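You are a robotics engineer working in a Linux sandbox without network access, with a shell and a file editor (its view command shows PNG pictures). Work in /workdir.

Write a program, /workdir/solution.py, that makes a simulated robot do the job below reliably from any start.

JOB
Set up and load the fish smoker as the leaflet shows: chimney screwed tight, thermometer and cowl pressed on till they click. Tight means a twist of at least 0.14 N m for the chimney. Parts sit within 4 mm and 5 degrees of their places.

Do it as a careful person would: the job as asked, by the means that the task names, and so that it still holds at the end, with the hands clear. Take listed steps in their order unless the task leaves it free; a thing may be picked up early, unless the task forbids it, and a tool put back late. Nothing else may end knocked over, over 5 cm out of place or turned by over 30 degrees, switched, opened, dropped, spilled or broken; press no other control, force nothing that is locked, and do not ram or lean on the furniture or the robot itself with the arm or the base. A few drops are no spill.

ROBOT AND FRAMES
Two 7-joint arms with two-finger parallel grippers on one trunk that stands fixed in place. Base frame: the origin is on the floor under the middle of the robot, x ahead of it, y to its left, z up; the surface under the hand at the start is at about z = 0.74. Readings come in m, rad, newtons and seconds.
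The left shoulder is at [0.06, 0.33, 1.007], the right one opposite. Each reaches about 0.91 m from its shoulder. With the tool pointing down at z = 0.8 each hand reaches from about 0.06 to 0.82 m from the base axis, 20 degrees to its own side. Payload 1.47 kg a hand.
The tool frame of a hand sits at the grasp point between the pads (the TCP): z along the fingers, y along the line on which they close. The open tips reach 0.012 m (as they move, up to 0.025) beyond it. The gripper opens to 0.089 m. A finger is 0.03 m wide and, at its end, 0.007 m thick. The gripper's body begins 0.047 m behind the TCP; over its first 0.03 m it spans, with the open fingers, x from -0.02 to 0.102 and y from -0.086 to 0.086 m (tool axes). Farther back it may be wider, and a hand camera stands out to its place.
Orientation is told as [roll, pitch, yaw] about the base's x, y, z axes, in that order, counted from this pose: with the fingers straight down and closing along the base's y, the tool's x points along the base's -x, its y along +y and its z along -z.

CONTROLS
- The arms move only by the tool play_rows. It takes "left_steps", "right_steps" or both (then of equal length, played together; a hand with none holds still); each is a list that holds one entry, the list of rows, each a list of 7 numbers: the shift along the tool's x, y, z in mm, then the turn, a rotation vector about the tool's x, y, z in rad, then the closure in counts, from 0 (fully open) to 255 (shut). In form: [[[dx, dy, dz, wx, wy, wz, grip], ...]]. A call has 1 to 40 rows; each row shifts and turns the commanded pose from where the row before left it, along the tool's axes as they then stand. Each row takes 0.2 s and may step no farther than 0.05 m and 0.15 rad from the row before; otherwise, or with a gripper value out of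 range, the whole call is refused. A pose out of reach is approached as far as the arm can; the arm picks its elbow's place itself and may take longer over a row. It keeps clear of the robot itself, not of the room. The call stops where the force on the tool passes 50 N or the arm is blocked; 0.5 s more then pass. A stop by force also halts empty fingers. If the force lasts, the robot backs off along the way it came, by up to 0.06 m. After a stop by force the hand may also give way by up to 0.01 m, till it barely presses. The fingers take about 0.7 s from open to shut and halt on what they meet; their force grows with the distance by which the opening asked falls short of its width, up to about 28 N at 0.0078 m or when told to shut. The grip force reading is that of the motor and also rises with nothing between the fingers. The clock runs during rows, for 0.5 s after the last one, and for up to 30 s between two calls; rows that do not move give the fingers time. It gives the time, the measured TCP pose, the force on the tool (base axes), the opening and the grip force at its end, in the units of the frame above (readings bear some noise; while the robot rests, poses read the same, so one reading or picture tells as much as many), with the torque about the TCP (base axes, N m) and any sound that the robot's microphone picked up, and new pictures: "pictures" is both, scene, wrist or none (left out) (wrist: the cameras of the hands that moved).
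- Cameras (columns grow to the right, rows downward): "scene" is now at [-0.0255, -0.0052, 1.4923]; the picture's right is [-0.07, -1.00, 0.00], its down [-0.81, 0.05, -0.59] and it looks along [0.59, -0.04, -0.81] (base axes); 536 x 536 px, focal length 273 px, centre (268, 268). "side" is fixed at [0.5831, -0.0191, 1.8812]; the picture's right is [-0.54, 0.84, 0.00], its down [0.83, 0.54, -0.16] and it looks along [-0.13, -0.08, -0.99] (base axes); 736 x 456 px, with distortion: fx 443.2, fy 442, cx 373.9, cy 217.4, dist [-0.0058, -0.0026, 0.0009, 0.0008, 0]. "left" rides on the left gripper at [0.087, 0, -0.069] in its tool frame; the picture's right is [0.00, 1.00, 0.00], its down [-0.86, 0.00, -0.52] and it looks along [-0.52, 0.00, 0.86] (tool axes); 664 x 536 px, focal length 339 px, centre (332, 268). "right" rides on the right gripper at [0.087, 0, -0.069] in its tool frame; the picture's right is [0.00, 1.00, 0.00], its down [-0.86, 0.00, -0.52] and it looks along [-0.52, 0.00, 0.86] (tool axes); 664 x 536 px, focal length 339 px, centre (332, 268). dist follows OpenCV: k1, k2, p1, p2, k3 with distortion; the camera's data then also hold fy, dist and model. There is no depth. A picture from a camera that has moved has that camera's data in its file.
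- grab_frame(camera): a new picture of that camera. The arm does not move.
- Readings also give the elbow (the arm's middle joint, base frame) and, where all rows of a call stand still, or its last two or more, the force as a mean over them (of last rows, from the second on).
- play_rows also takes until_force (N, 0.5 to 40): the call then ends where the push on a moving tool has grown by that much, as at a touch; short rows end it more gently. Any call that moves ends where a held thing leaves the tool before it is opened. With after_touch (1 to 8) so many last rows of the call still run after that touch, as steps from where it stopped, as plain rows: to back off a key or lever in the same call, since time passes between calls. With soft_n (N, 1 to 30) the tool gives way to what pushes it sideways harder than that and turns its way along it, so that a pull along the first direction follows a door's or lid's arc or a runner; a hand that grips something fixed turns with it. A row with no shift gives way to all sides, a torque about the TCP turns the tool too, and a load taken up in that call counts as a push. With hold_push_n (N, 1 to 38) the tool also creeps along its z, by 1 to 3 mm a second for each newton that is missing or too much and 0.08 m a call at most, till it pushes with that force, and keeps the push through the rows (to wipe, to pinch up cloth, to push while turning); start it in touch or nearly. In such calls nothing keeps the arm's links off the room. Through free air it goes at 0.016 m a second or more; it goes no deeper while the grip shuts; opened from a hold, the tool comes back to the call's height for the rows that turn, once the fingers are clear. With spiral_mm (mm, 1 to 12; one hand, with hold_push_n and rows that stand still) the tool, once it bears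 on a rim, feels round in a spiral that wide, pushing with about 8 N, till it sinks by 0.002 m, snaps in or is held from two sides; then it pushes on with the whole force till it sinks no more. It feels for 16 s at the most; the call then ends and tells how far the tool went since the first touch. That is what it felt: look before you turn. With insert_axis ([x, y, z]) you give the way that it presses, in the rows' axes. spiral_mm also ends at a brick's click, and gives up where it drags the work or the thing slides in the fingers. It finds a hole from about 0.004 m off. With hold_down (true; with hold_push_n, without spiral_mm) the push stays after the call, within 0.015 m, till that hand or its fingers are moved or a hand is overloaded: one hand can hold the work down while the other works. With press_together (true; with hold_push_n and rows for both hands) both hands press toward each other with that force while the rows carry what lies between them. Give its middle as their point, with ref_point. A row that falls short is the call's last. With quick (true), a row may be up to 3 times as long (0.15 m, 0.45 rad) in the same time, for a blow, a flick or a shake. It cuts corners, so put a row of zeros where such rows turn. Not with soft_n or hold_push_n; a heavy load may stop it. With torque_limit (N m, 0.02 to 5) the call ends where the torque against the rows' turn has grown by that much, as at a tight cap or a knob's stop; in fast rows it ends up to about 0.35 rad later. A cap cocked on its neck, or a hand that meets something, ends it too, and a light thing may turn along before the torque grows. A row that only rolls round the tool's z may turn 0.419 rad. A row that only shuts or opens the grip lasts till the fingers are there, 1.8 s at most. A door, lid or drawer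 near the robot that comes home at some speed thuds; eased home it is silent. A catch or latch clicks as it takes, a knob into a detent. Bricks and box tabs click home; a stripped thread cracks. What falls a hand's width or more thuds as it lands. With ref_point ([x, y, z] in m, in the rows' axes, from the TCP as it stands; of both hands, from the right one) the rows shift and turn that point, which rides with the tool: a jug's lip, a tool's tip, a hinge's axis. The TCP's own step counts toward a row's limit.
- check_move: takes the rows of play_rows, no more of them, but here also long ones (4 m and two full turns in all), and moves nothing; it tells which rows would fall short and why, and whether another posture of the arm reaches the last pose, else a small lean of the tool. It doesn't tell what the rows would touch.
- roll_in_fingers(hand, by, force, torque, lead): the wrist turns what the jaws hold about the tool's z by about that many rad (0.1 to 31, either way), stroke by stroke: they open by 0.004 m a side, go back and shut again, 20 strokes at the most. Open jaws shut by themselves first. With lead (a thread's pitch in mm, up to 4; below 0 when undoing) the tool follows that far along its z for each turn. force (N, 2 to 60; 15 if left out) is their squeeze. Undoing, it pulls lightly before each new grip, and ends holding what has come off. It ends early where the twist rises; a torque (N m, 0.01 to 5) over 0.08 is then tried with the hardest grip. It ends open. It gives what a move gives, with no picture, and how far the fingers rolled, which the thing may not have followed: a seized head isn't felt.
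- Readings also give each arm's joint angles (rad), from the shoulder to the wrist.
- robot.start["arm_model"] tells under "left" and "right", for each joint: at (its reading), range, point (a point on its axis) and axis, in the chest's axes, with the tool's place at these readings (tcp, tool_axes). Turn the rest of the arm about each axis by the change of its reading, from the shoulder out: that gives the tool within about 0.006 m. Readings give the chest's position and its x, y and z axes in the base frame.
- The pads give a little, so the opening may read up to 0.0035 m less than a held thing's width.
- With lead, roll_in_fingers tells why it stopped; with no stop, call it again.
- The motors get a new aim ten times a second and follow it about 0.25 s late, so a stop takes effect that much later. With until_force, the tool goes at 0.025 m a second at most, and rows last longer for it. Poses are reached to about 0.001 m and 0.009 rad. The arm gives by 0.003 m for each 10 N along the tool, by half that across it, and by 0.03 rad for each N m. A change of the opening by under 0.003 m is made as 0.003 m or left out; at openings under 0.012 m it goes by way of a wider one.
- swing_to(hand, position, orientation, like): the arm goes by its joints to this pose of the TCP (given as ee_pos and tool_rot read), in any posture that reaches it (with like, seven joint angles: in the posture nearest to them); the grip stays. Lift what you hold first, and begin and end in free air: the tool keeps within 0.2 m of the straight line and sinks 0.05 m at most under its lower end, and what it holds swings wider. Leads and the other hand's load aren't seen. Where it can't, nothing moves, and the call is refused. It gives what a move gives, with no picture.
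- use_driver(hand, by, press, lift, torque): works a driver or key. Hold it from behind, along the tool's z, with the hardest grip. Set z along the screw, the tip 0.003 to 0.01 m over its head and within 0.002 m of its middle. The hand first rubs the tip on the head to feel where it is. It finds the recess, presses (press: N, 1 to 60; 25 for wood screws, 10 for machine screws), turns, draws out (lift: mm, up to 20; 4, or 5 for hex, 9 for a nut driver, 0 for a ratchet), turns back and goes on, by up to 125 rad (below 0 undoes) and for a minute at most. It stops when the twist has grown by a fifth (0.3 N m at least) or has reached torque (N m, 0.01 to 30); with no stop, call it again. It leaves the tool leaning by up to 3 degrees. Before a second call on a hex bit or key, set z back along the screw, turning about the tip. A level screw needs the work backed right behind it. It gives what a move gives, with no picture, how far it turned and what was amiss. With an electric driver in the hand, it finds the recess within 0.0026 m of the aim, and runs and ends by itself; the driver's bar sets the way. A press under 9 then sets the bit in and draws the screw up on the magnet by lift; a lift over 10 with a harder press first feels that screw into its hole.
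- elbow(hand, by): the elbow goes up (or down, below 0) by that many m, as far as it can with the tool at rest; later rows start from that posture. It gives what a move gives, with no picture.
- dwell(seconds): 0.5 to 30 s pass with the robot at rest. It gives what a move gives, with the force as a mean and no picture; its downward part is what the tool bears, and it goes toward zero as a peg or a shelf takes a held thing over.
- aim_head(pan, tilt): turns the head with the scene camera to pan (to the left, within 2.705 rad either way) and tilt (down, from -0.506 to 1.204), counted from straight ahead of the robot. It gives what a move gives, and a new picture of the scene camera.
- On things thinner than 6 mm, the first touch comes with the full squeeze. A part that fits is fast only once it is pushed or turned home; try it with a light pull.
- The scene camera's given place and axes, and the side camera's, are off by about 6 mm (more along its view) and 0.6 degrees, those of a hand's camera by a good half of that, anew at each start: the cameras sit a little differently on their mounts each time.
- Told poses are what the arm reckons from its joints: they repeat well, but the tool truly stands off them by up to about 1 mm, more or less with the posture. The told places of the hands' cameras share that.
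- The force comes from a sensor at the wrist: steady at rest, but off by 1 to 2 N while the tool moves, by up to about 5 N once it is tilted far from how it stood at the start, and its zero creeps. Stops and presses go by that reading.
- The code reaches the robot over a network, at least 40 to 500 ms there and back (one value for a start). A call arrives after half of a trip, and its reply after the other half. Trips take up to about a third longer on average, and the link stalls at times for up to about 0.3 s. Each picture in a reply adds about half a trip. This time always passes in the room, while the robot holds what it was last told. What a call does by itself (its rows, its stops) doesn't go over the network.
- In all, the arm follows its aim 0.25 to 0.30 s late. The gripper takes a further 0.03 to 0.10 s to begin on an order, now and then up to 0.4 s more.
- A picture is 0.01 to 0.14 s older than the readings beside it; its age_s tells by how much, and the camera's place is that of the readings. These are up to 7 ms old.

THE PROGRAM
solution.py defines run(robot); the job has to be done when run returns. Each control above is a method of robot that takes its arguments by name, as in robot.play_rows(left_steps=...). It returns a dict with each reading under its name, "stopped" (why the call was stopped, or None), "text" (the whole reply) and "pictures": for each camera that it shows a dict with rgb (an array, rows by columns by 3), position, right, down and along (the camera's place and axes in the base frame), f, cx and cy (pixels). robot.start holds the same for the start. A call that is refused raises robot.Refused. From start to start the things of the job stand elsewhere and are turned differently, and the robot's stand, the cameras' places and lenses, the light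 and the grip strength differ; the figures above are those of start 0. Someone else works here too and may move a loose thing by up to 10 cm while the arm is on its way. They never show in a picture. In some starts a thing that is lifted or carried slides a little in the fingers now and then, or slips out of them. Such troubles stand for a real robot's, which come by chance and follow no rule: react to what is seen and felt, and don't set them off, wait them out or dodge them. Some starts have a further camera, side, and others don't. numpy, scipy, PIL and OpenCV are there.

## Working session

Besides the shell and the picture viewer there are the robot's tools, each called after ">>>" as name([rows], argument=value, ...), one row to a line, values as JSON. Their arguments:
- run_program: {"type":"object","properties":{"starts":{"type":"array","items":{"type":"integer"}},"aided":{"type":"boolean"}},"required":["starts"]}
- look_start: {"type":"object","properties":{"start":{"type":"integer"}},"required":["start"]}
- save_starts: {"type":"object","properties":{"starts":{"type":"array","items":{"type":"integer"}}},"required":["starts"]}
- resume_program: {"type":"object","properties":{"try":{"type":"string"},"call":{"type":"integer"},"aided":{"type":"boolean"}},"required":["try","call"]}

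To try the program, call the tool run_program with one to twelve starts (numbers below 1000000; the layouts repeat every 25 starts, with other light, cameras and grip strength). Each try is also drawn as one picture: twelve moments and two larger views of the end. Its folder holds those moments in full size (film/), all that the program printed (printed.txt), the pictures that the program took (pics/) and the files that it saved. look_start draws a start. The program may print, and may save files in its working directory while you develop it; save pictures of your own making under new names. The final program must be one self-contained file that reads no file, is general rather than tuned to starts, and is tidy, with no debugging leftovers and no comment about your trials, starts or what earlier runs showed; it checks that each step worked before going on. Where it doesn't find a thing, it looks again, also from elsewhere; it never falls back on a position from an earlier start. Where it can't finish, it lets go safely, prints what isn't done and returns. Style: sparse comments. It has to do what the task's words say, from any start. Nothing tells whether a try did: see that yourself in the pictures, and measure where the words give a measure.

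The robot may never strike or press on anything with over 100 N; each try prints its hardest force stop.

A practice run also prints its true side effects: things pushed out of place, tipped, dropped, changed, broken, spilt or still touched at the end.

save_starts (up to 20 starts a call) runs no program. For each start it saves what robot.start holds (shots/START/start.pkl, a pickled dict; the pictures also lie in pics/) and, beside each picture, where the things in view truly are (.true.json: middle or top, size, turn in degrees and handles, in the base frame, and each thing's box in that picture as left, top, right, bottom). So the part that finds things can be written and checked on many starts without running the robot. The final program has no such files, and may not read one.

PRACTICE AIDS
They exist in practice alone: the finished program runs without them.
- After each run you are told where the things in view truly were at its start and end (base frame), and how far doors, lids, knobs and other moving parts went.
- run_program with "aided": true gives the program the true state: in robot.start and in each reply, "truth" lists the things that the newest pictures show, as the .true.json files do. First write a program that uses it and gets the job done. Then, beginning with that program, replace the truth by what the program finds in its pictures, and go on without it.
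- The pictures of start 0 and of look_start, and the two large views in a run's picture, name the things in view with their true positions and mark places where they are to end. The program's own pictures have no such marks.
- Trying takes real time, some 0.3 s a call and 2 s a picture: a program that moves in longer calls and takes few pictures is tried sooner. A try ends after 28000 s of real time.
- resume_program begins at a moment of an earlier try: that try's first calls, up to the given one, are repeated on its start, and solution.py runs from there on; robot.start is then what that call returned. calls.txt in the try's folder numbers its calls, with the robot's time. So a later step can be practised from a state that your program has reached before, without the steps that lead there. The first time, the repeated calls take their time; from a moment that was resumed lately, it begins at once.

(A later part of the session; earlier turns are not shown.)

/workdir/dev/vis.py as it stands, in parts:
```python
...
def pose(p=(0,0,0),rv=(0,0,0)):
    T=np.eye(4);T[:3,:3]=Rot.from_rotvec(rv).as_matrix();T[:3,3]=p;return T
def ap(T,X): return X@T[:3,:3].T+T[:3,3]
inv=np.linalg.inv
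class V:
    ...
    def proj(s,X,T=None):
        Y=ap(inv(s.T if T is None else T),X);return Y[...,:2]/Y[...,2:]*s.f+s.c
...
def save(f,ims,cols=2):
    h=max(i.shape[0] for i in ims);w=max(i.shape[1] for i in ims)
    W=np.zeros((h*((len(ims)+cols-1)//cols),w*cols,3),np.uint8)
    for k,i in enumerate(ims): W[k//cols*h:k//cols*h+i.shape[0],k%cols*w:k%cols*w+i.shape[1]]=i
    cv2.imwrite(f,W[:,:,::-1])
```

View /workdir/pics/a.png

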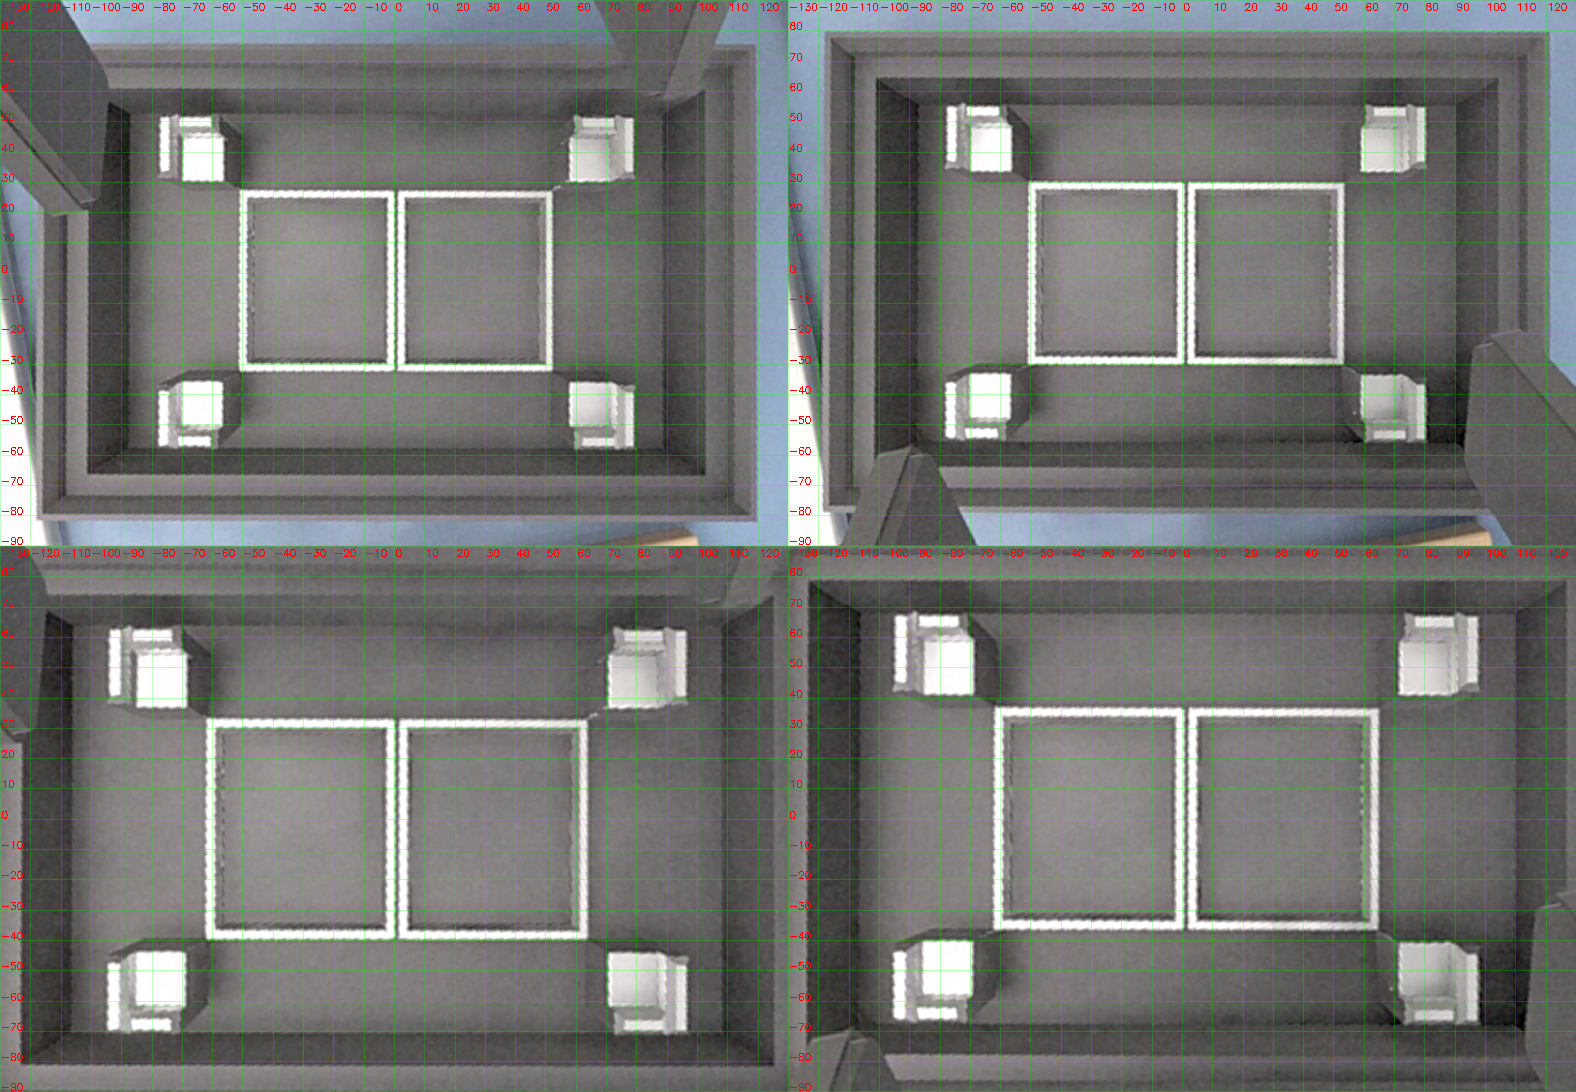

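```bash
cd /workdir; cat >> dev/vis.py <<'E'

# ---- parametrised edge models (mm) ----
def seg(a,b,n):
    a,b=np.array(a,float),np.array(b,float);t=((np.arange(n)+0.5)/n)[:,None]
    d=(b-a)/np.linalg.norm(b-a);return np.c_[a+(b-a)*(0.04+0.92*t),np.tile(d,(n,1))]
def rect(x0,x1,y0,y1,z,n=12,m=0):
    return np.vstack([seg((x0+m,y0,z),(x1-m,y0,z),n),seg((x0+m,y1,z),(x1-m,y1,z),n),seg((x0,y0+m,z),(x0,y1-m,z),n),seg((x1,y0+m,z),(x1,y1-m,z),n)])
def crect(a,b,z,n=12,m=0): return rect(-a,a,-b,b,z,n,m)
def posts(x0,x1,y0,y1,z0,z1,n=6): return np.vstack([seg((x,y,z0),(x,y,z1),n) for x in (x0,x1) for y in (y0,y1)])
def circle(x,y,z,r,n=32):
    a=np.arange(n)*2*np.pi/n;return np.c_[x+r*np.cos(a),y+r*np.sin(a),np.full(n,z),-np.sin(a),np.cos(a),np.zeros(n)]
def walls(a,b,t,z0,z1): return [(-a,a,-b,-b+t,z0,z1),(-a,a,b-t,b,z0,z1),(-a,-a+t,-b,b,z0,z1),(a-t,a,-b,b,z0,z1)]
def mirror(E): return np.vstack([E*[sx,sy,1,sx,sy,1] for sx in (1,-1) for sy in (1,-1)])
def hidden(P,eye,B,eps=0.4):
    if not len(B): return np.zeros(len(P),bool)
    B=np.array(B,float).reshape(-1,3,2);B.sort(2);d=(eye-P)[:,None,:];d=np.where(np.abs(d)<1e-9,1e-9,d)
    t0=(B[None,:,:,0]+eps-P[:,None])/d;t1=(B[None,:,:,1]-eps-P[:,None])/d
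    lo=np.minimum(t0,t1).max(2);hi=np.maximum(t0,t1).min(2)
    return ((hi>lo)&(hi>0)&(lo<1)).any(1)
FM=np.zeros((536,664),np.uint8)
for sx in (1,-1):
    cv2.fillPoly(FM,[np.array([[332+sx*(x-332),y] for x,y in [(0,536),(0,470),(50,455),(140,320),(195,318),(225,400),(195,500),(332,500),(332,536)]],np.int32)],1)
def measure(v,uv,n,rad,sig):
    s=np.arange(-rad-1,rad+1.01,0.5);t=np.c_[-n[:,1],n[:,0]]
    prof=0
    for k in (-1.5,0,1.5):
        q=(uv[:,None]+n[:,None]*s[None,:,None]+t[:,None]*k).astype(np.float32)
        prof=prof+cv2.remap(v.img,q[...,0],q[...,1],cv2.INTER_CUBIC)/3
    g=np.linalg.norm(prof[:,2:]-prof[:,:-2],axis=2)/np.sqrt(3);s=s[1:-1]
    pk=(g[:,1:-1]>=g[:,2:])&(g[:,1:-1]>g[:,:-2])
    sc=np.where(pk,np.minimum(g[:,1:-1],20)*np.exp(-0.5*(s[1:-1]/sig)**2),0)
    i=sc.argmax(1)+1;r=np.arange(len(i));a,b,c=g[r,i-1],g[r,i],g[r,i+1]
    off=s[i]+0.25*(a-c)/np.minimum(a-2*b+c,-1e-6)
    return off,np.where(sc.max(1)>0,b,0)
def visible(v,T,E,B,Tc=None):
    Tc=v.T if Tc is None else Tc
    X=ap(T,E[:,:3]/1000);uv=v.proj(X,Tc);t=v.proj(X+E[:,3:]@T[:3,:3].T*1e-3,Tc)-uv
    L=np.linalg.norm(t,axis=1);n=np.c_[-t[:,1],t[:,0]]/L[:,None]
    h,w=v.rgb.shape[:2];z=ap(inv(Tc),X)[:,2]
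    ok=(uv[:,0]>6)&(uv[:,0]<w-7)&(uv[:,1]>6)&(uv[:,1]<h-7)&(z>0.02)&(L*z/v.f>0.2e-3)
    if FM.shape==(h,w): ok[ok]&=FM[uv[ok,1].astype(int),uv[ok,0].astype(int)]==0
    ok&=~hidden(E[:,:3],ap(inv(T),Tc[:3,3])*1000,B)
    return ok,uv,n
def call(model,d,T,Tc):
    r=model(d,ap(inv(T),Tc[:3,3])*1000) if model.__code__.co_argcount==2 else model(d)
    return r
def fitall(views,model,d,free,T,dof=(0,1,5),mount=False,perview=0,sigs=(4,3,2,1.5,1,1),gmin=2,verbose=True):
    d=dict(d);nf=len(free);dof=list(dof)
    def un(x):
        e=np.zeros(6);e[dof]=x[:len(dof)];dd=dict(d);k=len(dof)
        for i,f in enumerate(free): dd[f]=d[f]+x[k+i]
        k+=nf;C=pose(x[k:k+3]/1000,x[k+3:k+6]/100) if mount else np.eye(4);k+=6*mount
        Ts=[v.T@C@(pose(x[k+6*i:k+6*i+3]/1000,x[k+6*i+3:k+6*i+6]/100) if perview else np.eye(4)) for i,v in enumerate(views)]
        return T@pose(e[:3]/1000,e[3:]/100),dd,Ts,C
    x=np.zeros(len(dof)+nf+6*mount+(6*len(views) if perview else 0))
    for sig in sigs:
        T1,dd,Ts,C=un(x);obs=[]
        for v,Tc in zip(views,Ts):
            E,B=call(model,dd,T1,Tc);ok,uv,n=visible(v,T1,E,B,Tc);i=np.flatnonzero(ok)
            if not len(i): obs.append((i,uv[i],n[i],np.zeros(0)));continue
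            off,g=measure(v,uv[i],n[i],int(2*sig+1),sig);k=g>gmin
            obs.append((i[k],uv[i[k]]+n[i[k]]*off[k,None],n[i[k]],np.sqrt(np.minimum(g[k],12)/12)))
        def res(x):
            T1,dd,Ts,C=un(x);r=[];E=None
            for v,Tc,(i,q,n,w) in zip(views,Ts,obs):
                if E is None or model.__code__.co_argcount==2: E=call(model,dd,T1,Tc)[0]
                r.append(w*np.sum((v.proj(ap(T1,E[i,:3]/1000),Tc)-q)*n,1))
            r.append(x[len(dof):len(dof)+nf]*0.1)
            if perview: r.append(x[-6*len(views):]*np.tile([1,1,1,5,5,5],len(views))*perview)
            return np.concatenate(r)
        o=least_squares(res,x,loss='cauchy',f_scale=0.3*sig,max_nfev=6);x=o.x
    T1,dd,Ts,C=un(x)
    if verbose:
        print('pose',T1[:3,3]*1000,np.degrees(Rot.from_matrix(T1[:3,:3]).as_euler('xyz')),'med',np.median(np.abs(o.fun)).round(3),len(o.fun),{f:round(float(dd[f]),2) for f in free})
        if mount: print('mount',C[:3,3]*1000,np.degrees(Rot.from_matrix(C[:3,:3]).as_rotvec()))
        if perview: print((x[-6*len(views):].reshape(-1,6)*[1,1,1,10,10,10]).round(2))
    return T1,dd,Ts,C
def overlay(v,T,model,d,Tc=None,sc=3,gamma=0.7,pad=15,maxw=790,dots=True):
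    Tc=v.T if Tc is None else Tc
    E,B=call(model,d,T,Tc);ok,uv,n=visible(v,T,E,B,Tc)
    if not ok.any(): return np.zeros((5,5,3),np.uint8)
    lo=np.maximum(uv[ok].min(0)-pad,0).astype(int);hi=(uv[ok].max(0)+pad).astype(int)
    im=v.rgb[lo[1]:hi[1],lo[0]:hi[0]];sc=min(sc,maxw/max(im.shape[1],im.shape[0]*1.3))
    im=cv2.resize((255*(im/255.)**gamma).astype(np.uint8),None,fx=sc,fy=sc,interpolation=cv2.INTER_CUBIC)
    if dots:
      for q in ((uv[ok]-lo+0.5)*sc-0.5): cv2.circle(im,tuple(np.round(q*8).astype(int)),8,(255,0,0),-1,cv2.LINE_AA,3)
    return im
E
cat > dev/m_box.py <<'E'
from vis import *
D=dict(a=119,b=79,h=55,fa=1,fb=62,fc=35.5,fz=9,ft=2.5,ia=108,ib=68,iz=46,px=62,py=37,pz=35,floor=3,ra=116.5,rb=76.5)
def box(d):
    globals().update(d)
    E=[crect(a,b,h,30),crect(a,b,0,20),posts(-a,a,-b,b,0,h),crect(ia,ib,iz,20)]
    for s in (1,-1):
        E+=[rect(s*fa,s*fb,-fc,fc,fz,10),rect(s*(fa+ft),s*(fb-ft),-fc+ft,fc-ft,fz,10)]
    E.append(mirror(np.vstack([seg((px,py,pz),(px+12,py,pz),4),seg((px,py,pz),(px,py+12,pz),4)])))
    B=walls(a,b,2.5,0,h)+walls(a,b,a-ia,0,iz)+[(sx*px,sx*82,sy*py,sy*57,0,pz) for sx in (1,-1) for sy in (1,-1)]
    return np.vstack(E),B
E
python3 - <<'E'
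import sys; sys.path.insert(0,'dev')
from m_box import *
P='runs/007_start10/pics/'
C=pose([0.0005,0.0005,0.002],np.radians([0.6,-0.1,-0.3]))
vs=[V(P+f'{n:03d}_right.png',C) for n in (3,4,6,7,8,10,11)]
T=pose([0.527,-0.091,0.74],[0,0,np.radians(-101)])
T,d,Ts,C2=fitall(vs,box,D,[],T,mount=True,sigs=(6,6,4,4,3,2,2))
for v,t in zip(vs,Ts): v.T=t
C=C@C2
T,d,Ts,C2=fitall(vs,box,D,['fa','fb','fc','fz','ft','ia','ib','iz','px','py','pz'],T,dof=range(6),mount=True,sigs=(3,2,2,1.5,1,1))
for v,t in zip(vs,Ts): v.T=t
C=C@C2
print(C[:3,3]*1000,np.degrees(Rot.from_matrix(C[:3,:3]).as_rotvec()))
np.save('dev/C10r.npy',C)
T,d,Ts,C2=fitall(vs,box,d,['a','b','fa','fb','fc','fz','ft','ia','ib','iz','px','py','pz'],T,dof=range(6),perview=1,sigs=(1.5,1,1))
save('pics/a.png',[overlay(vs[i],T,box,d,Ts[i]) for i in (0,1,2,3)])
E
```

```text
pose [525.243 -91.778 740.   ] [   0.       0.    -100.969] med 0.85 2725 {}
mount [-0.557 -1.427 -2.257] [-1.043 -0.05   0.364]
pose [525.408 -91.592 741.725] [  0.206  -0.246 -99.406] med 0.463 2685 {'fa': 0.91, 'fb': 62.69, 'fc': 36.11, 'fz': 8.49, 'ft': 2.55, 'ia': 108.54, 'ib': 67.99, 'iz': 43.36, 'px': 62.84, 'py': 36.47, 'pz': 35.78}
mount [-1.562  0.266 -1.528] [-0.062  0.35  -1.657]
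[-1.619 -0.648 -1.807] [-0.503  0.195 -1.595]
pose [526.112 -91.039 744.483] [  0.317  -0.353 -99.493] med 0.199 2743 {'a': 117.96, 'b': 78.37, 'fa': 0.87, 'fb': 62.3, 'fc': 35.82, 'fz': 9.15, 'ft': 2.46, 'ia': 107.45, 'ib': 67.24, 'iz': 42.27, 'px': 62.22, 'py': 36.09, 'pz': 35.36}
[[  3.68  -0.05  -1.56  -3.21 -10.25  -0.27]
 [  0.04  -0.04   1.78  -8.57   0.15  -0.09]
 [ -0.06  -3.38   0.58 -17.91   4.57  10.03]
 [  0.6    0.96  -0.23  -0.11  -0.25   0.14]
 [ -0.53   0.89   0.12  -0.21  -0.22   3.64]
 [  4.37  -0.07  -0.46  -3.08 -15.38   0.24]
 [ -0.04   3.17   0.64  15.18  -1.92  -1.29]]
```

View /workdir/pics/a.png

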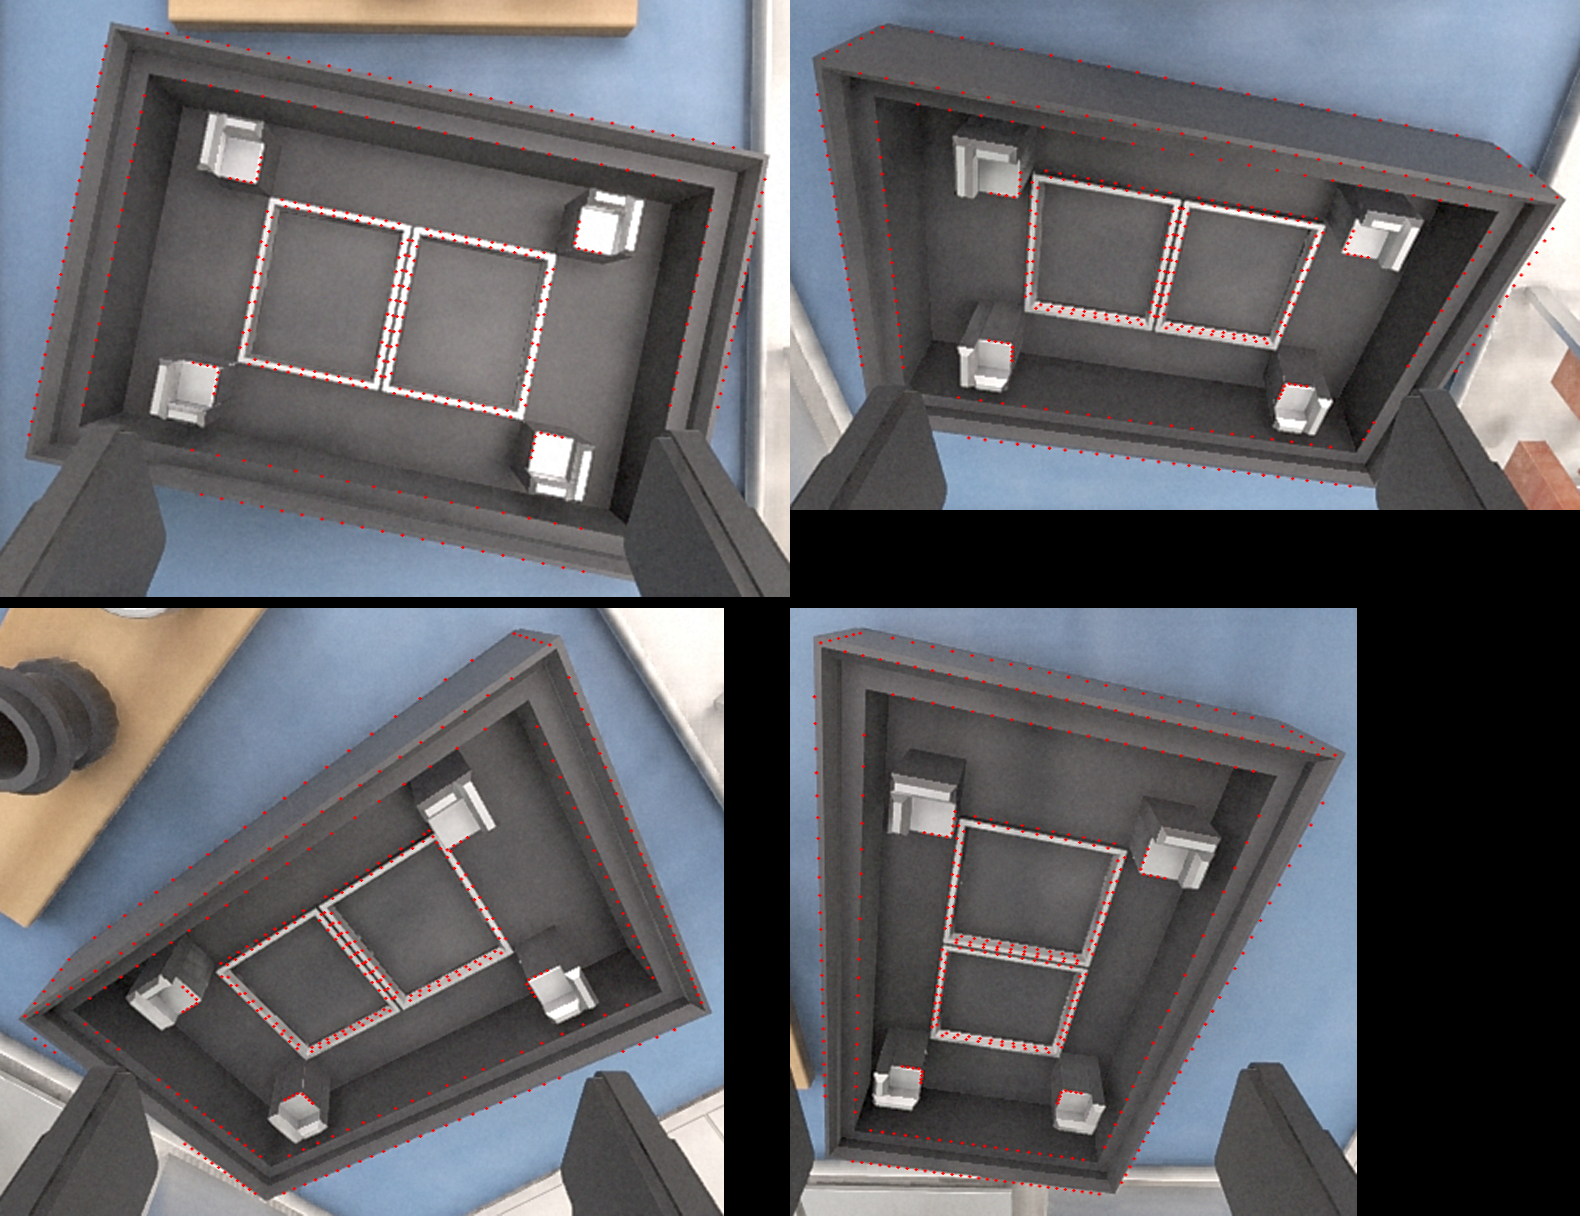

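```bash
cd /workdir; cat >> dev/m_box.py <<'E'
def outer(d):
    globals().update(d)
    return np.vstack([crect(a,b,h,30),crect(a,b,0,20),posts(-a,a,-b,b,0,h)]),[(-a,a,-b,b,0,h)]
E
python3 - <<'E'
import sys; sys.path.insert(0,'dev')
from m_box import *
P='runs/007_start10/pics/'
C=np.eye(4)
vs=[V(P+f'{n:03d}_right.png',C) for n in (3,4,6,7,8,10,11,14,15,18,19,20,22)]
T=pose([0.527,-0.091,0.74],[0,0,np.radians(-101)])
T,d,Ts,C2=fitall(vs,outer,D,[],T,mount=True,sigs=(10,10,8,8,6,6,4,4,3,2,2),gmin=6)
for v,t in zip(vs,Ts): v.T=t
C=C@C2
T,d,Ts,C2=fitall(vs,outer,D,[],T,dof=range(6),mount=True,sigs=(4,3,2,2,1.5),gmin=6)
for v,t in zip(vs,Ts): v.T=t
C=C@C2
print(C[:3,3]*1000,np.degrees(Rot.from_matrix(C[:3,:3]).as_rotvec()))
np.save('dev/C10r.npy',C)
T,d,Ts,C2=fitall(vs,outer,d,['a','b','h'],T,dof=range(6),perview=1,sigs=(1.5,1,1))
save('pics/a.png',[overlay(vs[i],T,box,d,Ts[i]) for i in (0,1,2,3)])
E
```

```text
pose [526.369 -92.39  740.   ] [   0.       0.    -100.644] med 0.609 1242 {}
mount [ 0.643  1.613 -0.475] [ 0.102 -0.317 -0.464]
pose [526.14  -92.432 738.602] [  -0.131    0.031 -100.7  ] med 0.505 1216 {}
mount [ 0.289 -0.736  1.435] [ 0.006 -0.051  0.016]
[0.918 0.873 0.961] [ 0.108 -0.368 -0.448]
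pose [526.63  -92.494 737.934] [  -0.059    0.012 -100.741] med 0.088 1322 {'a': 119.47, 'b': 78.97, 'h': 54.81}
[[-0.1  -1.2  -0.11 -7.94  0.05 -0.12]
 [ 0.1   0.07 -0.15 -0.11  0.1   1.69]
 [-0.38 -0.4  -0.31 -0.46 -0.71  2.82]
 [-0.08 -0.21 -0.97  0.74  2.2  -0.12]
 [-0.48 -0.56 -0.16 -0.05  1.23  2.7 ]
 [ 1.17  0.1  -0.04  3.63 -0.42  2.2 ]
 [-0.21  0.76  0.09  0.11 -0.02  0.12]
 [ 0.39  0.1  -0.15 -0.29  0.18  2.79]
 [ 0.14 -1.12 -0.15 -2.18  0.23 -0.46]
 [ 0.5  -0.13  1.19  1.22 -0.12  0.22]
 [ 0.12 -0.    1.03  1.28 -0.97 -0.  ]
 [ 0.03  0.03  0.57  1.12  0.08 -0.04]
 [-0.01  0.07 -0.2   1.25  0.05 -0.01]]
```

View /workdir/pics/a.png

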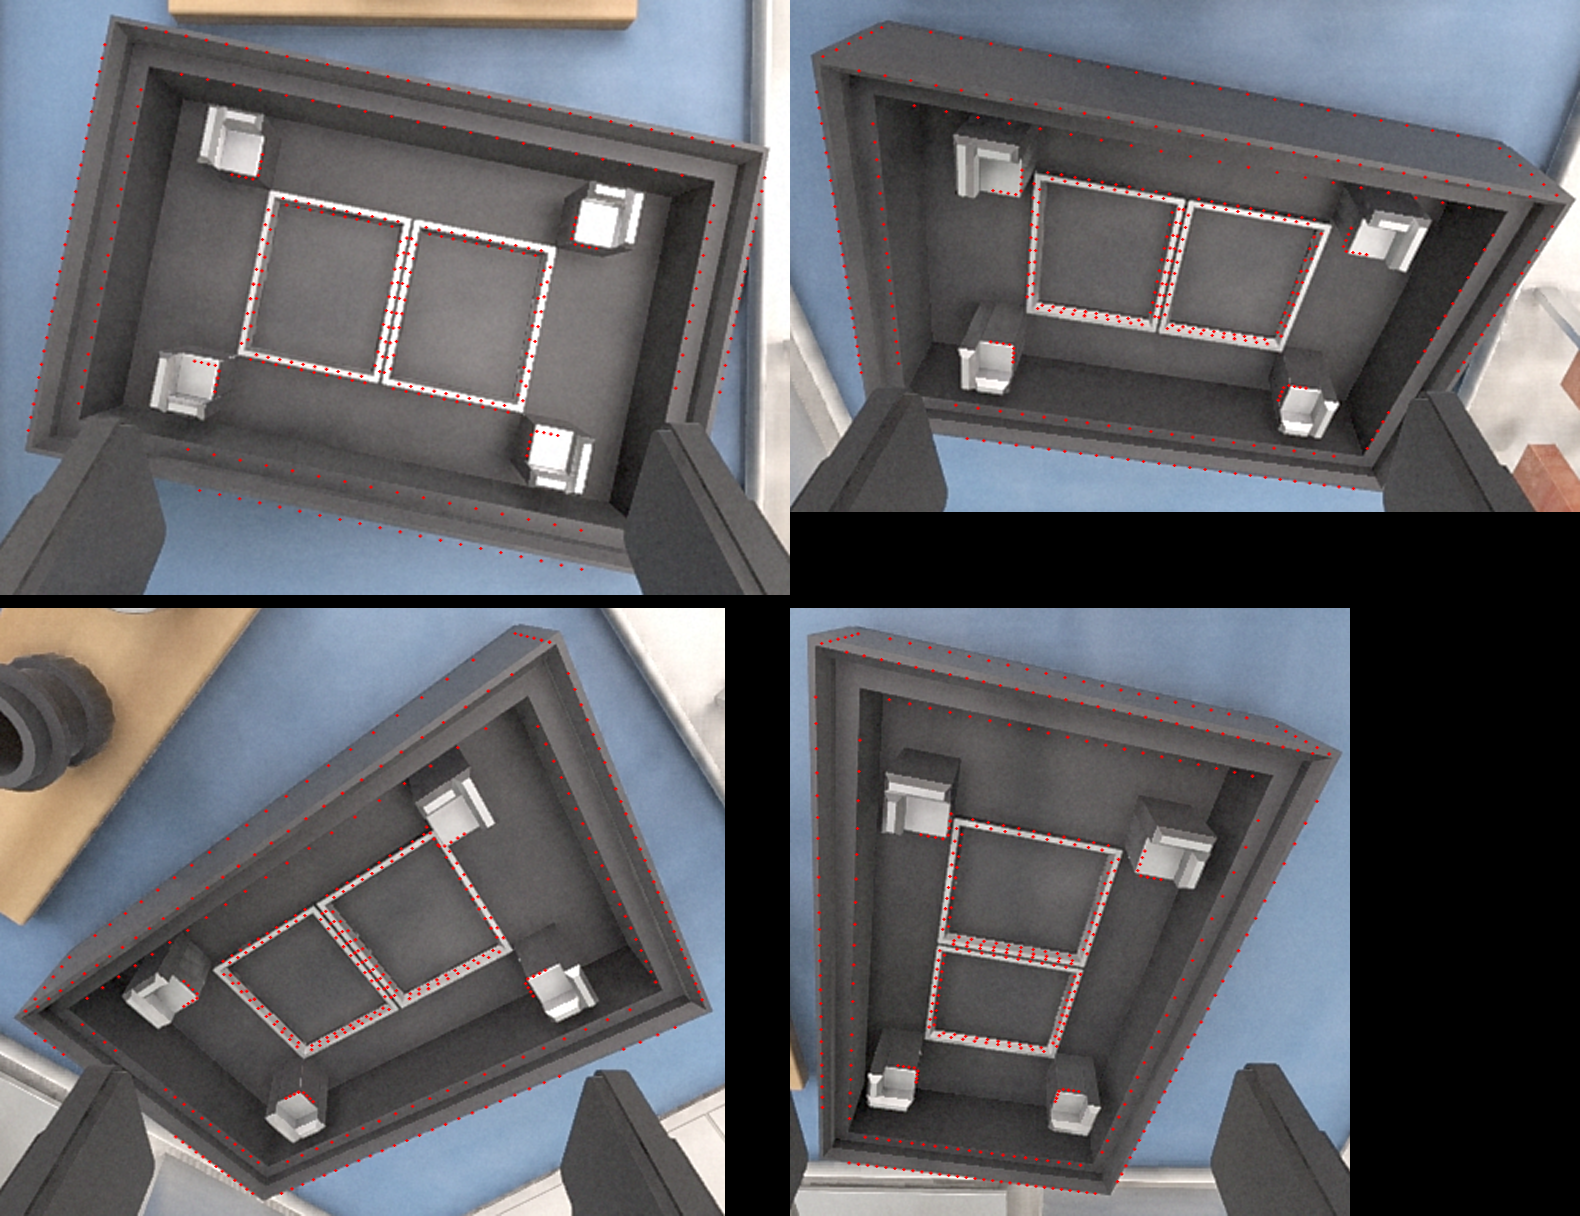

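```bash
cd /workdir; cat dev/base.py > solution.py; cat >> solution.py <<'E'
def run(robot):
    b=B(robot)
    np.set_printoptions(precision=4,suppress=True,linewidth=200)
    def sh(t,r,h='right'):
        b.last=r
        c=r.get('pictures',{}).get(h)
        p,R=b.pose(h)
        print(t,r['time'],r[h+'_ee_pos'],r[h+'_tool_rot'],r[h+'_opening'],'' if c is None else (R.T@(c['position']-p),c['position']))
    still=[0,0,0,0,0,0,0]
    sh('s',robot.start)
    p0,R0_=b.pose('right')
    sh('still',robot.play_rows(right_steps=[[still]*2],pictures='wrist'))
    for k in range(2):
        sh('mv',robot.play_rows(right_steps=[[[0,40,0,0,0,0,0]]*4],pictures='wrist'))
        sh('still',robot.play_rows(right_steps=[[still]*1],pictures='wrist'))
        sh('dwell',robot.dwell(seconds=1))
        sh('back',robot.play_rows(right_steps=[[[0,-40,0,0,0,0,0]]*4+[still]*2],pictures='wrist'))
        sh('dwell',robot.dwell(seconds=1))
    for k in range(5):
        sh('small',robot.play_rows(right_steps=[[[0.3,0,0,0,0,0,0]]+[still]*2],pictures='none'))
    for k in range(3):
        sh('roll',robot.play_rows(right_steps=[[[0,0,0,0,0,0.4,0]]*4+[still]*3],pictures='wrist'))
        sh('dwell',robot.dwell(seconds=1))
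    r=robot.grab_frame(camera='right');print(r.keys(), r['pictures']['right']['position'])
    for g in (50,100,150,200,230,255):
        sh('g%d'%g,robot.play_rows(right_steps=[[[0,0,0,0,0,0,g]]],pictures='none'))
    r=robot.check_move(right_steps=[[[0,0,-500,0,0,0,0]]]);print(r)
    r=robot.swing_to(hand='left',position=[0.45,0.3,1.05],orientation=[0,0,3.0],like=[0,-0.2,0,2,0,1.3,0]);print(r['text'])
    sh('dwell',robot.dwell(seconds=1),'left')
E
```

```text
(no output)
```

>>> run_program(starts=[10])

```text
start 10: the program ran to its end; ended at 46 s after 32 calls; force stops 0; side effects: none; picture: runs/008_start10/film.png
truly, at the start (base frame, m): fire box middle [0.527, -0.091, 0.767], turned -101.0 degrees; drip plate middle [0.433, 0.294, 0.765], turned -105.0 degrees; smoke chamber middle [0.621, -0.407, 0.811], turned -90.0 degrees; wood chip pan middle [0.397, 0.123, 0.755], turned -90.0 degrees; wood chip pan middle [0.489, 0.142, 0.755], turned 90.0 degrees; sprat rod middle [0.604, 0.306, 0.81], turned -90.0 degrees; salmon rod middle [0.604, 0.142, 0.814], turned -90.0 degrees; sprat rod middle [0.604, 0.265, 0.81], turned -90.0 degrees; sprat rod middle [0.604, 0.224, 0.81], turned -90.0 degrees; salmon rod middle [0.604, 0.101, 0.814], turned -90.0 degrees; sprat rod middle [0.604, 0.183, 0.81], turned -90.0 degrees; smoker lid middle [0.449, -0.406, 0.764], turned -90.0 degrees; thermometer middle [0.376, -0.022, 0.778], turned -90.0 degrees; chimney middle [0.376, -0.09, 0.778], turned -90.0 degrees; chimney cowl middle [0.337, -0.193, 0.761], turned -143.0 degrees; fittings holder middle [0.376, -0.09, 0.763], turned -90.0 degrees
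truly, at the end (base frame, m): fire box middle [0.527, -0.091, 0.767], turned -101.0 degrees; drip plate middle [0.433, 0.294, 0.765], turned -105.0 degrees; smoke chamber middle [0.621, -0.407, 0.811], turned -90.0 degrees; wood chip pan middle [0.397, 0.123, 0.755], turned -90.0 degrees; wood chip pan middle [0.489, 0.142, 0.755], turned 90.0 degrees; sprat rod middle [0.604, 0.306, 0.81], turned -90.0 degrees; salmon rod middle [0.604, 0.142, 0.814], turned -90.0 degrees; sprat rod middle [0.604, 0.265, 0.81], turned -90.0 degrees; sprat rod middle [0.604, 0.224, 0.81], turned -90.0 degrees; salmon rod middle [0.604, 0.101, 0.814], turned -90.0 degrees; sprat rod middle [0.604, 0.183, 0.81], turned -90.0 degrees; smoker lid middle [0.449, -0.406, 0.764], turned -90.0 degrees; thermometer middle [0.376, -0.022, 0.778], turned -90.0 degrees; chimney middle [0.376, -0.09, 0.778], turned -90.0 degrees; chimney cowl middle [0.337, -0.193, 0.761], turned -143.0 degrees; fittings holder middle [0.376, -0.09, 0.763], turned -90.0 degrees
225, 1.0131] [0.0, 0.002, 0.0] 0.0888 
small 18.9 [0.4456, -0.1225, 1.0131] [0.0, 0.002, 0.0] 0.0888 
small 20.2 [0.4447, -0.1221, 1.0134] [0.0, 0.002, 0.0] 0.0888 
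small 21.4 [0.4447, -0.1221, 1.0134] [0.0, 0.002, 0.0] 0.0888 
small 22.7 [0.4447, -0.1221, 1.0134] [0.0, 0.002, 0.0] 0.0888 
roll 24.8 [0.4445, -0.122, 1.0135] [-0.002, -0.002, -1.597] 0.0888 (array([ 0.0861, -0.0001, -0.0693]), array([ 0.4468, -0.0358,  1.0826]))
dwell 26.4 [0.4445, -0.122, 1.0135] [-0.002, -0.002, -1.597] 0.0888 
roll 28.5 [0.4443, -0.1224, 1.0136] [0.0, -0.003, 3.08] 0.0888 (array([ 0.0865,  0.0004, -0.0695]), array([ 0.5308, -0.1281,  1.0828]))
dwell 30.1 [0.4444, -0.1224, 1.0136] [0.0, -0.003, 3.08] 0.0888 
roll 32.2 [0.4444, -0.1217, 1.0137] [0.0, -0.002, 1.483] 0.0888 (array([ 0.0872,  0.0003, -0.0694]), array([ 0.4364, -0.2087,  1.0829]))
dwell 33.9 [0.4444, -0.1217, 1.0137] [0.0, -0.002, 1.483] 0.0888 
dict_keys(['stopped', 'text', 'taken', 'pictures']) [ 0.4364 -0.2087  1.0829]
g50 35.1 [0.4444, -0.1217, 1.0137] [0.0, -0.002, 1.483] 0.072 
g100 36.1 [0.4444, -0.1217, 1.0137] [0.0, -0.002, 1.483] 0.054 
g150 37.6 [0.4444, -0.1217, 1.0137] [0.0, -0.002, 1.483] 0.0368 
g200 38.7 [0.4444, -0.1217, 1.0137] [0.0, -0.002, 1.483] 0.0188 
g230 39.7 [0.4444, -0.1216, 1.0137] [0.0, -0.002, 1.483] 0.008 
g255 40.8 [0.4444, -0.1216, 1.0137] [0.0, -0.002, 1.483] 0.0 
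{'stopped': None, 'text': 'right hand would fall short: row 1 (row 1: the arm is stretched; short by 0.215 m and 0.0 rad; no clear posture reaches the last pose from here)', 'right hand would fall short': 'row 1 (row 1: the arm is stretched; short by 0.215 m and 0.0 rad; no clear posture reaches the last pose from here)', 'pictures': {}}
time: 44.5
left_ee_pos: [0.4501, 0.3001, 1.0498]
left_tool_rot: [0.0, -0.003, 3.0]
left_force: [0.5, 0.7, 0.0]
left_wrist_torque: [-0.1, 0.08, 0.0]
left_opening: 0.0888
left_grasp_force: 0.0
left_joint angles: [0.063, -0.295, 0.012, 2.105, 0.002, 1.335, -0.068]
left_elbow: [0.0251, 0.332, 1.3031]
right_ee_pos: [0.4444, -0.1217, 1.0137]
right_tool_rot: [0.0, -0.002, 1.483]
right_force: [-0.1, 0.7, 0.3]
right_wrist_torque: [-0.1, -0.02, 0.01]
right_opening: 0.0
right_grasp_force: 21.5
right_joint angles: [0.417, -0.134, 0.075, 2.054, 0.012, 1.222, 2.143]
right_elbow: [0.07, -0.3209, 1.304]
chest position: [-0.0001, 0.0002, 1.007]
chest axes: [[1.0, 0.0, 0.0], [0.0, 1.0, 0.0], [0.0, 0.0, 1.0]]
head pan, tilt: [-0.072, 0.934]
dwell 46.1 [0.45, 0.3001, 1.0498] [0.0, -0.003, 3.002] 0.0888
```

```bash
cd /workdir; cat $(ls -d runs/* | tail -1)/printed.txt | head -28
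```

```text
s 0.0 [0.446, -0.1219, 1.0137] [0.0, 0.002, 0.0] 0.0888 (array([ 0.0871, -0.0004, -0.0694]), array([ 0.359 , -0.1223,  1.0833]))
still 1.1 [0.446, -0.1218, 1.0136] [0.0, 0.002, 0.0] 0.0888 (array([ 0.0871, -0.0004, -0.0695]), array([ 0.359 , -0.1222,  1.0833]))
mv 2.6 [0.4461, 0.0386, 1.0143] [-0.002, 0.0, 0.0] 0.0888 (array([ 0.0869, -0.0004, -0.0696]), array([0.3592, 0.0383, 1.0839]))
still 3.5 [0.4457, 0.0384, 1.0137] [0.0, 0.002, 0.0] 0.0888 (array([ 0.0868, -0.0002, -0.0691]), array([0.359 , 0.0382, 1.083 ]))
dwell 5.2 [0.4457, 0.0384, 1.0138] [0.0, 0.002, 0.0] 0.0888 
back 7.0 [0.4459, -0.122, 1.0138] [0.0, 0.002, 0.0] 0.0888 (array([ 0.0869, -0.0004, -0.0692]), array([ 0.3591, -0.1224,  1.0832]))
dwell 8.7 [0.4459, -0.122, 1.0138] [0.0, 0.002, 0.0] 0.0888 
mv 10.1 [0.4457, 0.0386, 1.0137] [-0.004, 0.001, -0.002] 0.0888 (array([ 0.0869, -0.0006, -0.0694]), array([0.3589, 0.0385, 1.0832]))
still 11.1 [0.4453, 0.0381, 1.0134] [0.0, 0.002, 0.0] 0.0888 (array([ 0.0869, -0.0004, -0.0696]), array([0.3585, 0.0377, 1.0832]))
dwell 12.7 [0.4453, 0.0381, 1.0134] [0.0, 0.002, 0.0] 0.0888 
back 14.6 [0.4456, -0.1227, 1.0132] [0.0, 0.002, 0.0] 0.0888 (array([ 0.0867,  0.0002, -0.0697]), array([ 0.359 , -0.1225,  1.0831]))
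dwell 16.2 [0.4456, -0.1225, 1.0131] [0.0, 0.002, 0.0] 0.0888 
small 17.6 [0.4456, -0.1225, 1.0131] [0.0, 0.002, 0.0] 0.0888 
small 18.9 [0.4456, -0.1225, 1.0131] [0.0, 0.002, 0.0] 0.0888 
small 20.2 [0.4447, -0.1221, 1.0134] [0.0, 0.002, 0.0] 0.0888 
small 21.4 [0.4447, -0.1221, 1.0134] [0.0, 0.002, 0.0] 0.0888 
small 22.7 [0.4447, -0.1221, 1.0134] [0.0, 0.002, 0.0] 0.0888 
roll 24.8 [0.4445, -0.122, 1.0135] [-0.002, -0.002, -1.597] 0.0888 (array([ 0.0861, -0.0001, -0.0693]), array([ 0.4468, -0.0358,  1.0826]))
dwell 26.4 [0.4445, -0.122, 1.0135] [-0.002, -0.002, -1.597] 0.0888 
roll 28.5 [0.4443, -0.1224, 1.0136] [0.0, -0.003, 3.08] 0.0888 (array([ 0.0865,  0.0004, -0.0695]), array([ 0.5308, -0.1281,  1.0828]))
dwell 30.1 [0.4444, -0.1224, 1.0136] [0.0, -0.003, 3.08] 0.0888 
roll 32.2 [0.4444, -0.1217, 1.0137] [0.0, -0.002, 1.483] 0.0888 (array([ 0.0872,  0.0003, -0.0694]), array([ 0.4364, -0.2087,  1.0829]))
dwell 33.9 [0.4444, -0.1217, 1.0137] [0.0, -0.002, 1.483] 0.0888 
dict_keys(['stopped', 'text', 'taken', 'pictures']) [ 0.4364 -0.2087  1.0829]
g50 35.1 [0.4444, -0.1217, 1.0137] [0.0, -0.002, 1.483] 0.072 
g100 36.1 [0.4444, -0.1217, 1.0137] [0.0, -0.002, 1.483] 0.054 
g150 37.6 [0.4444, -0.1217, 1.0137] [0.0, -0.002, 1.483] 0.0368 
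g200 38.7 [0.4444, -0.1217, 1.0137] [0.0, -0.002, 1.483] 0.0188 
```

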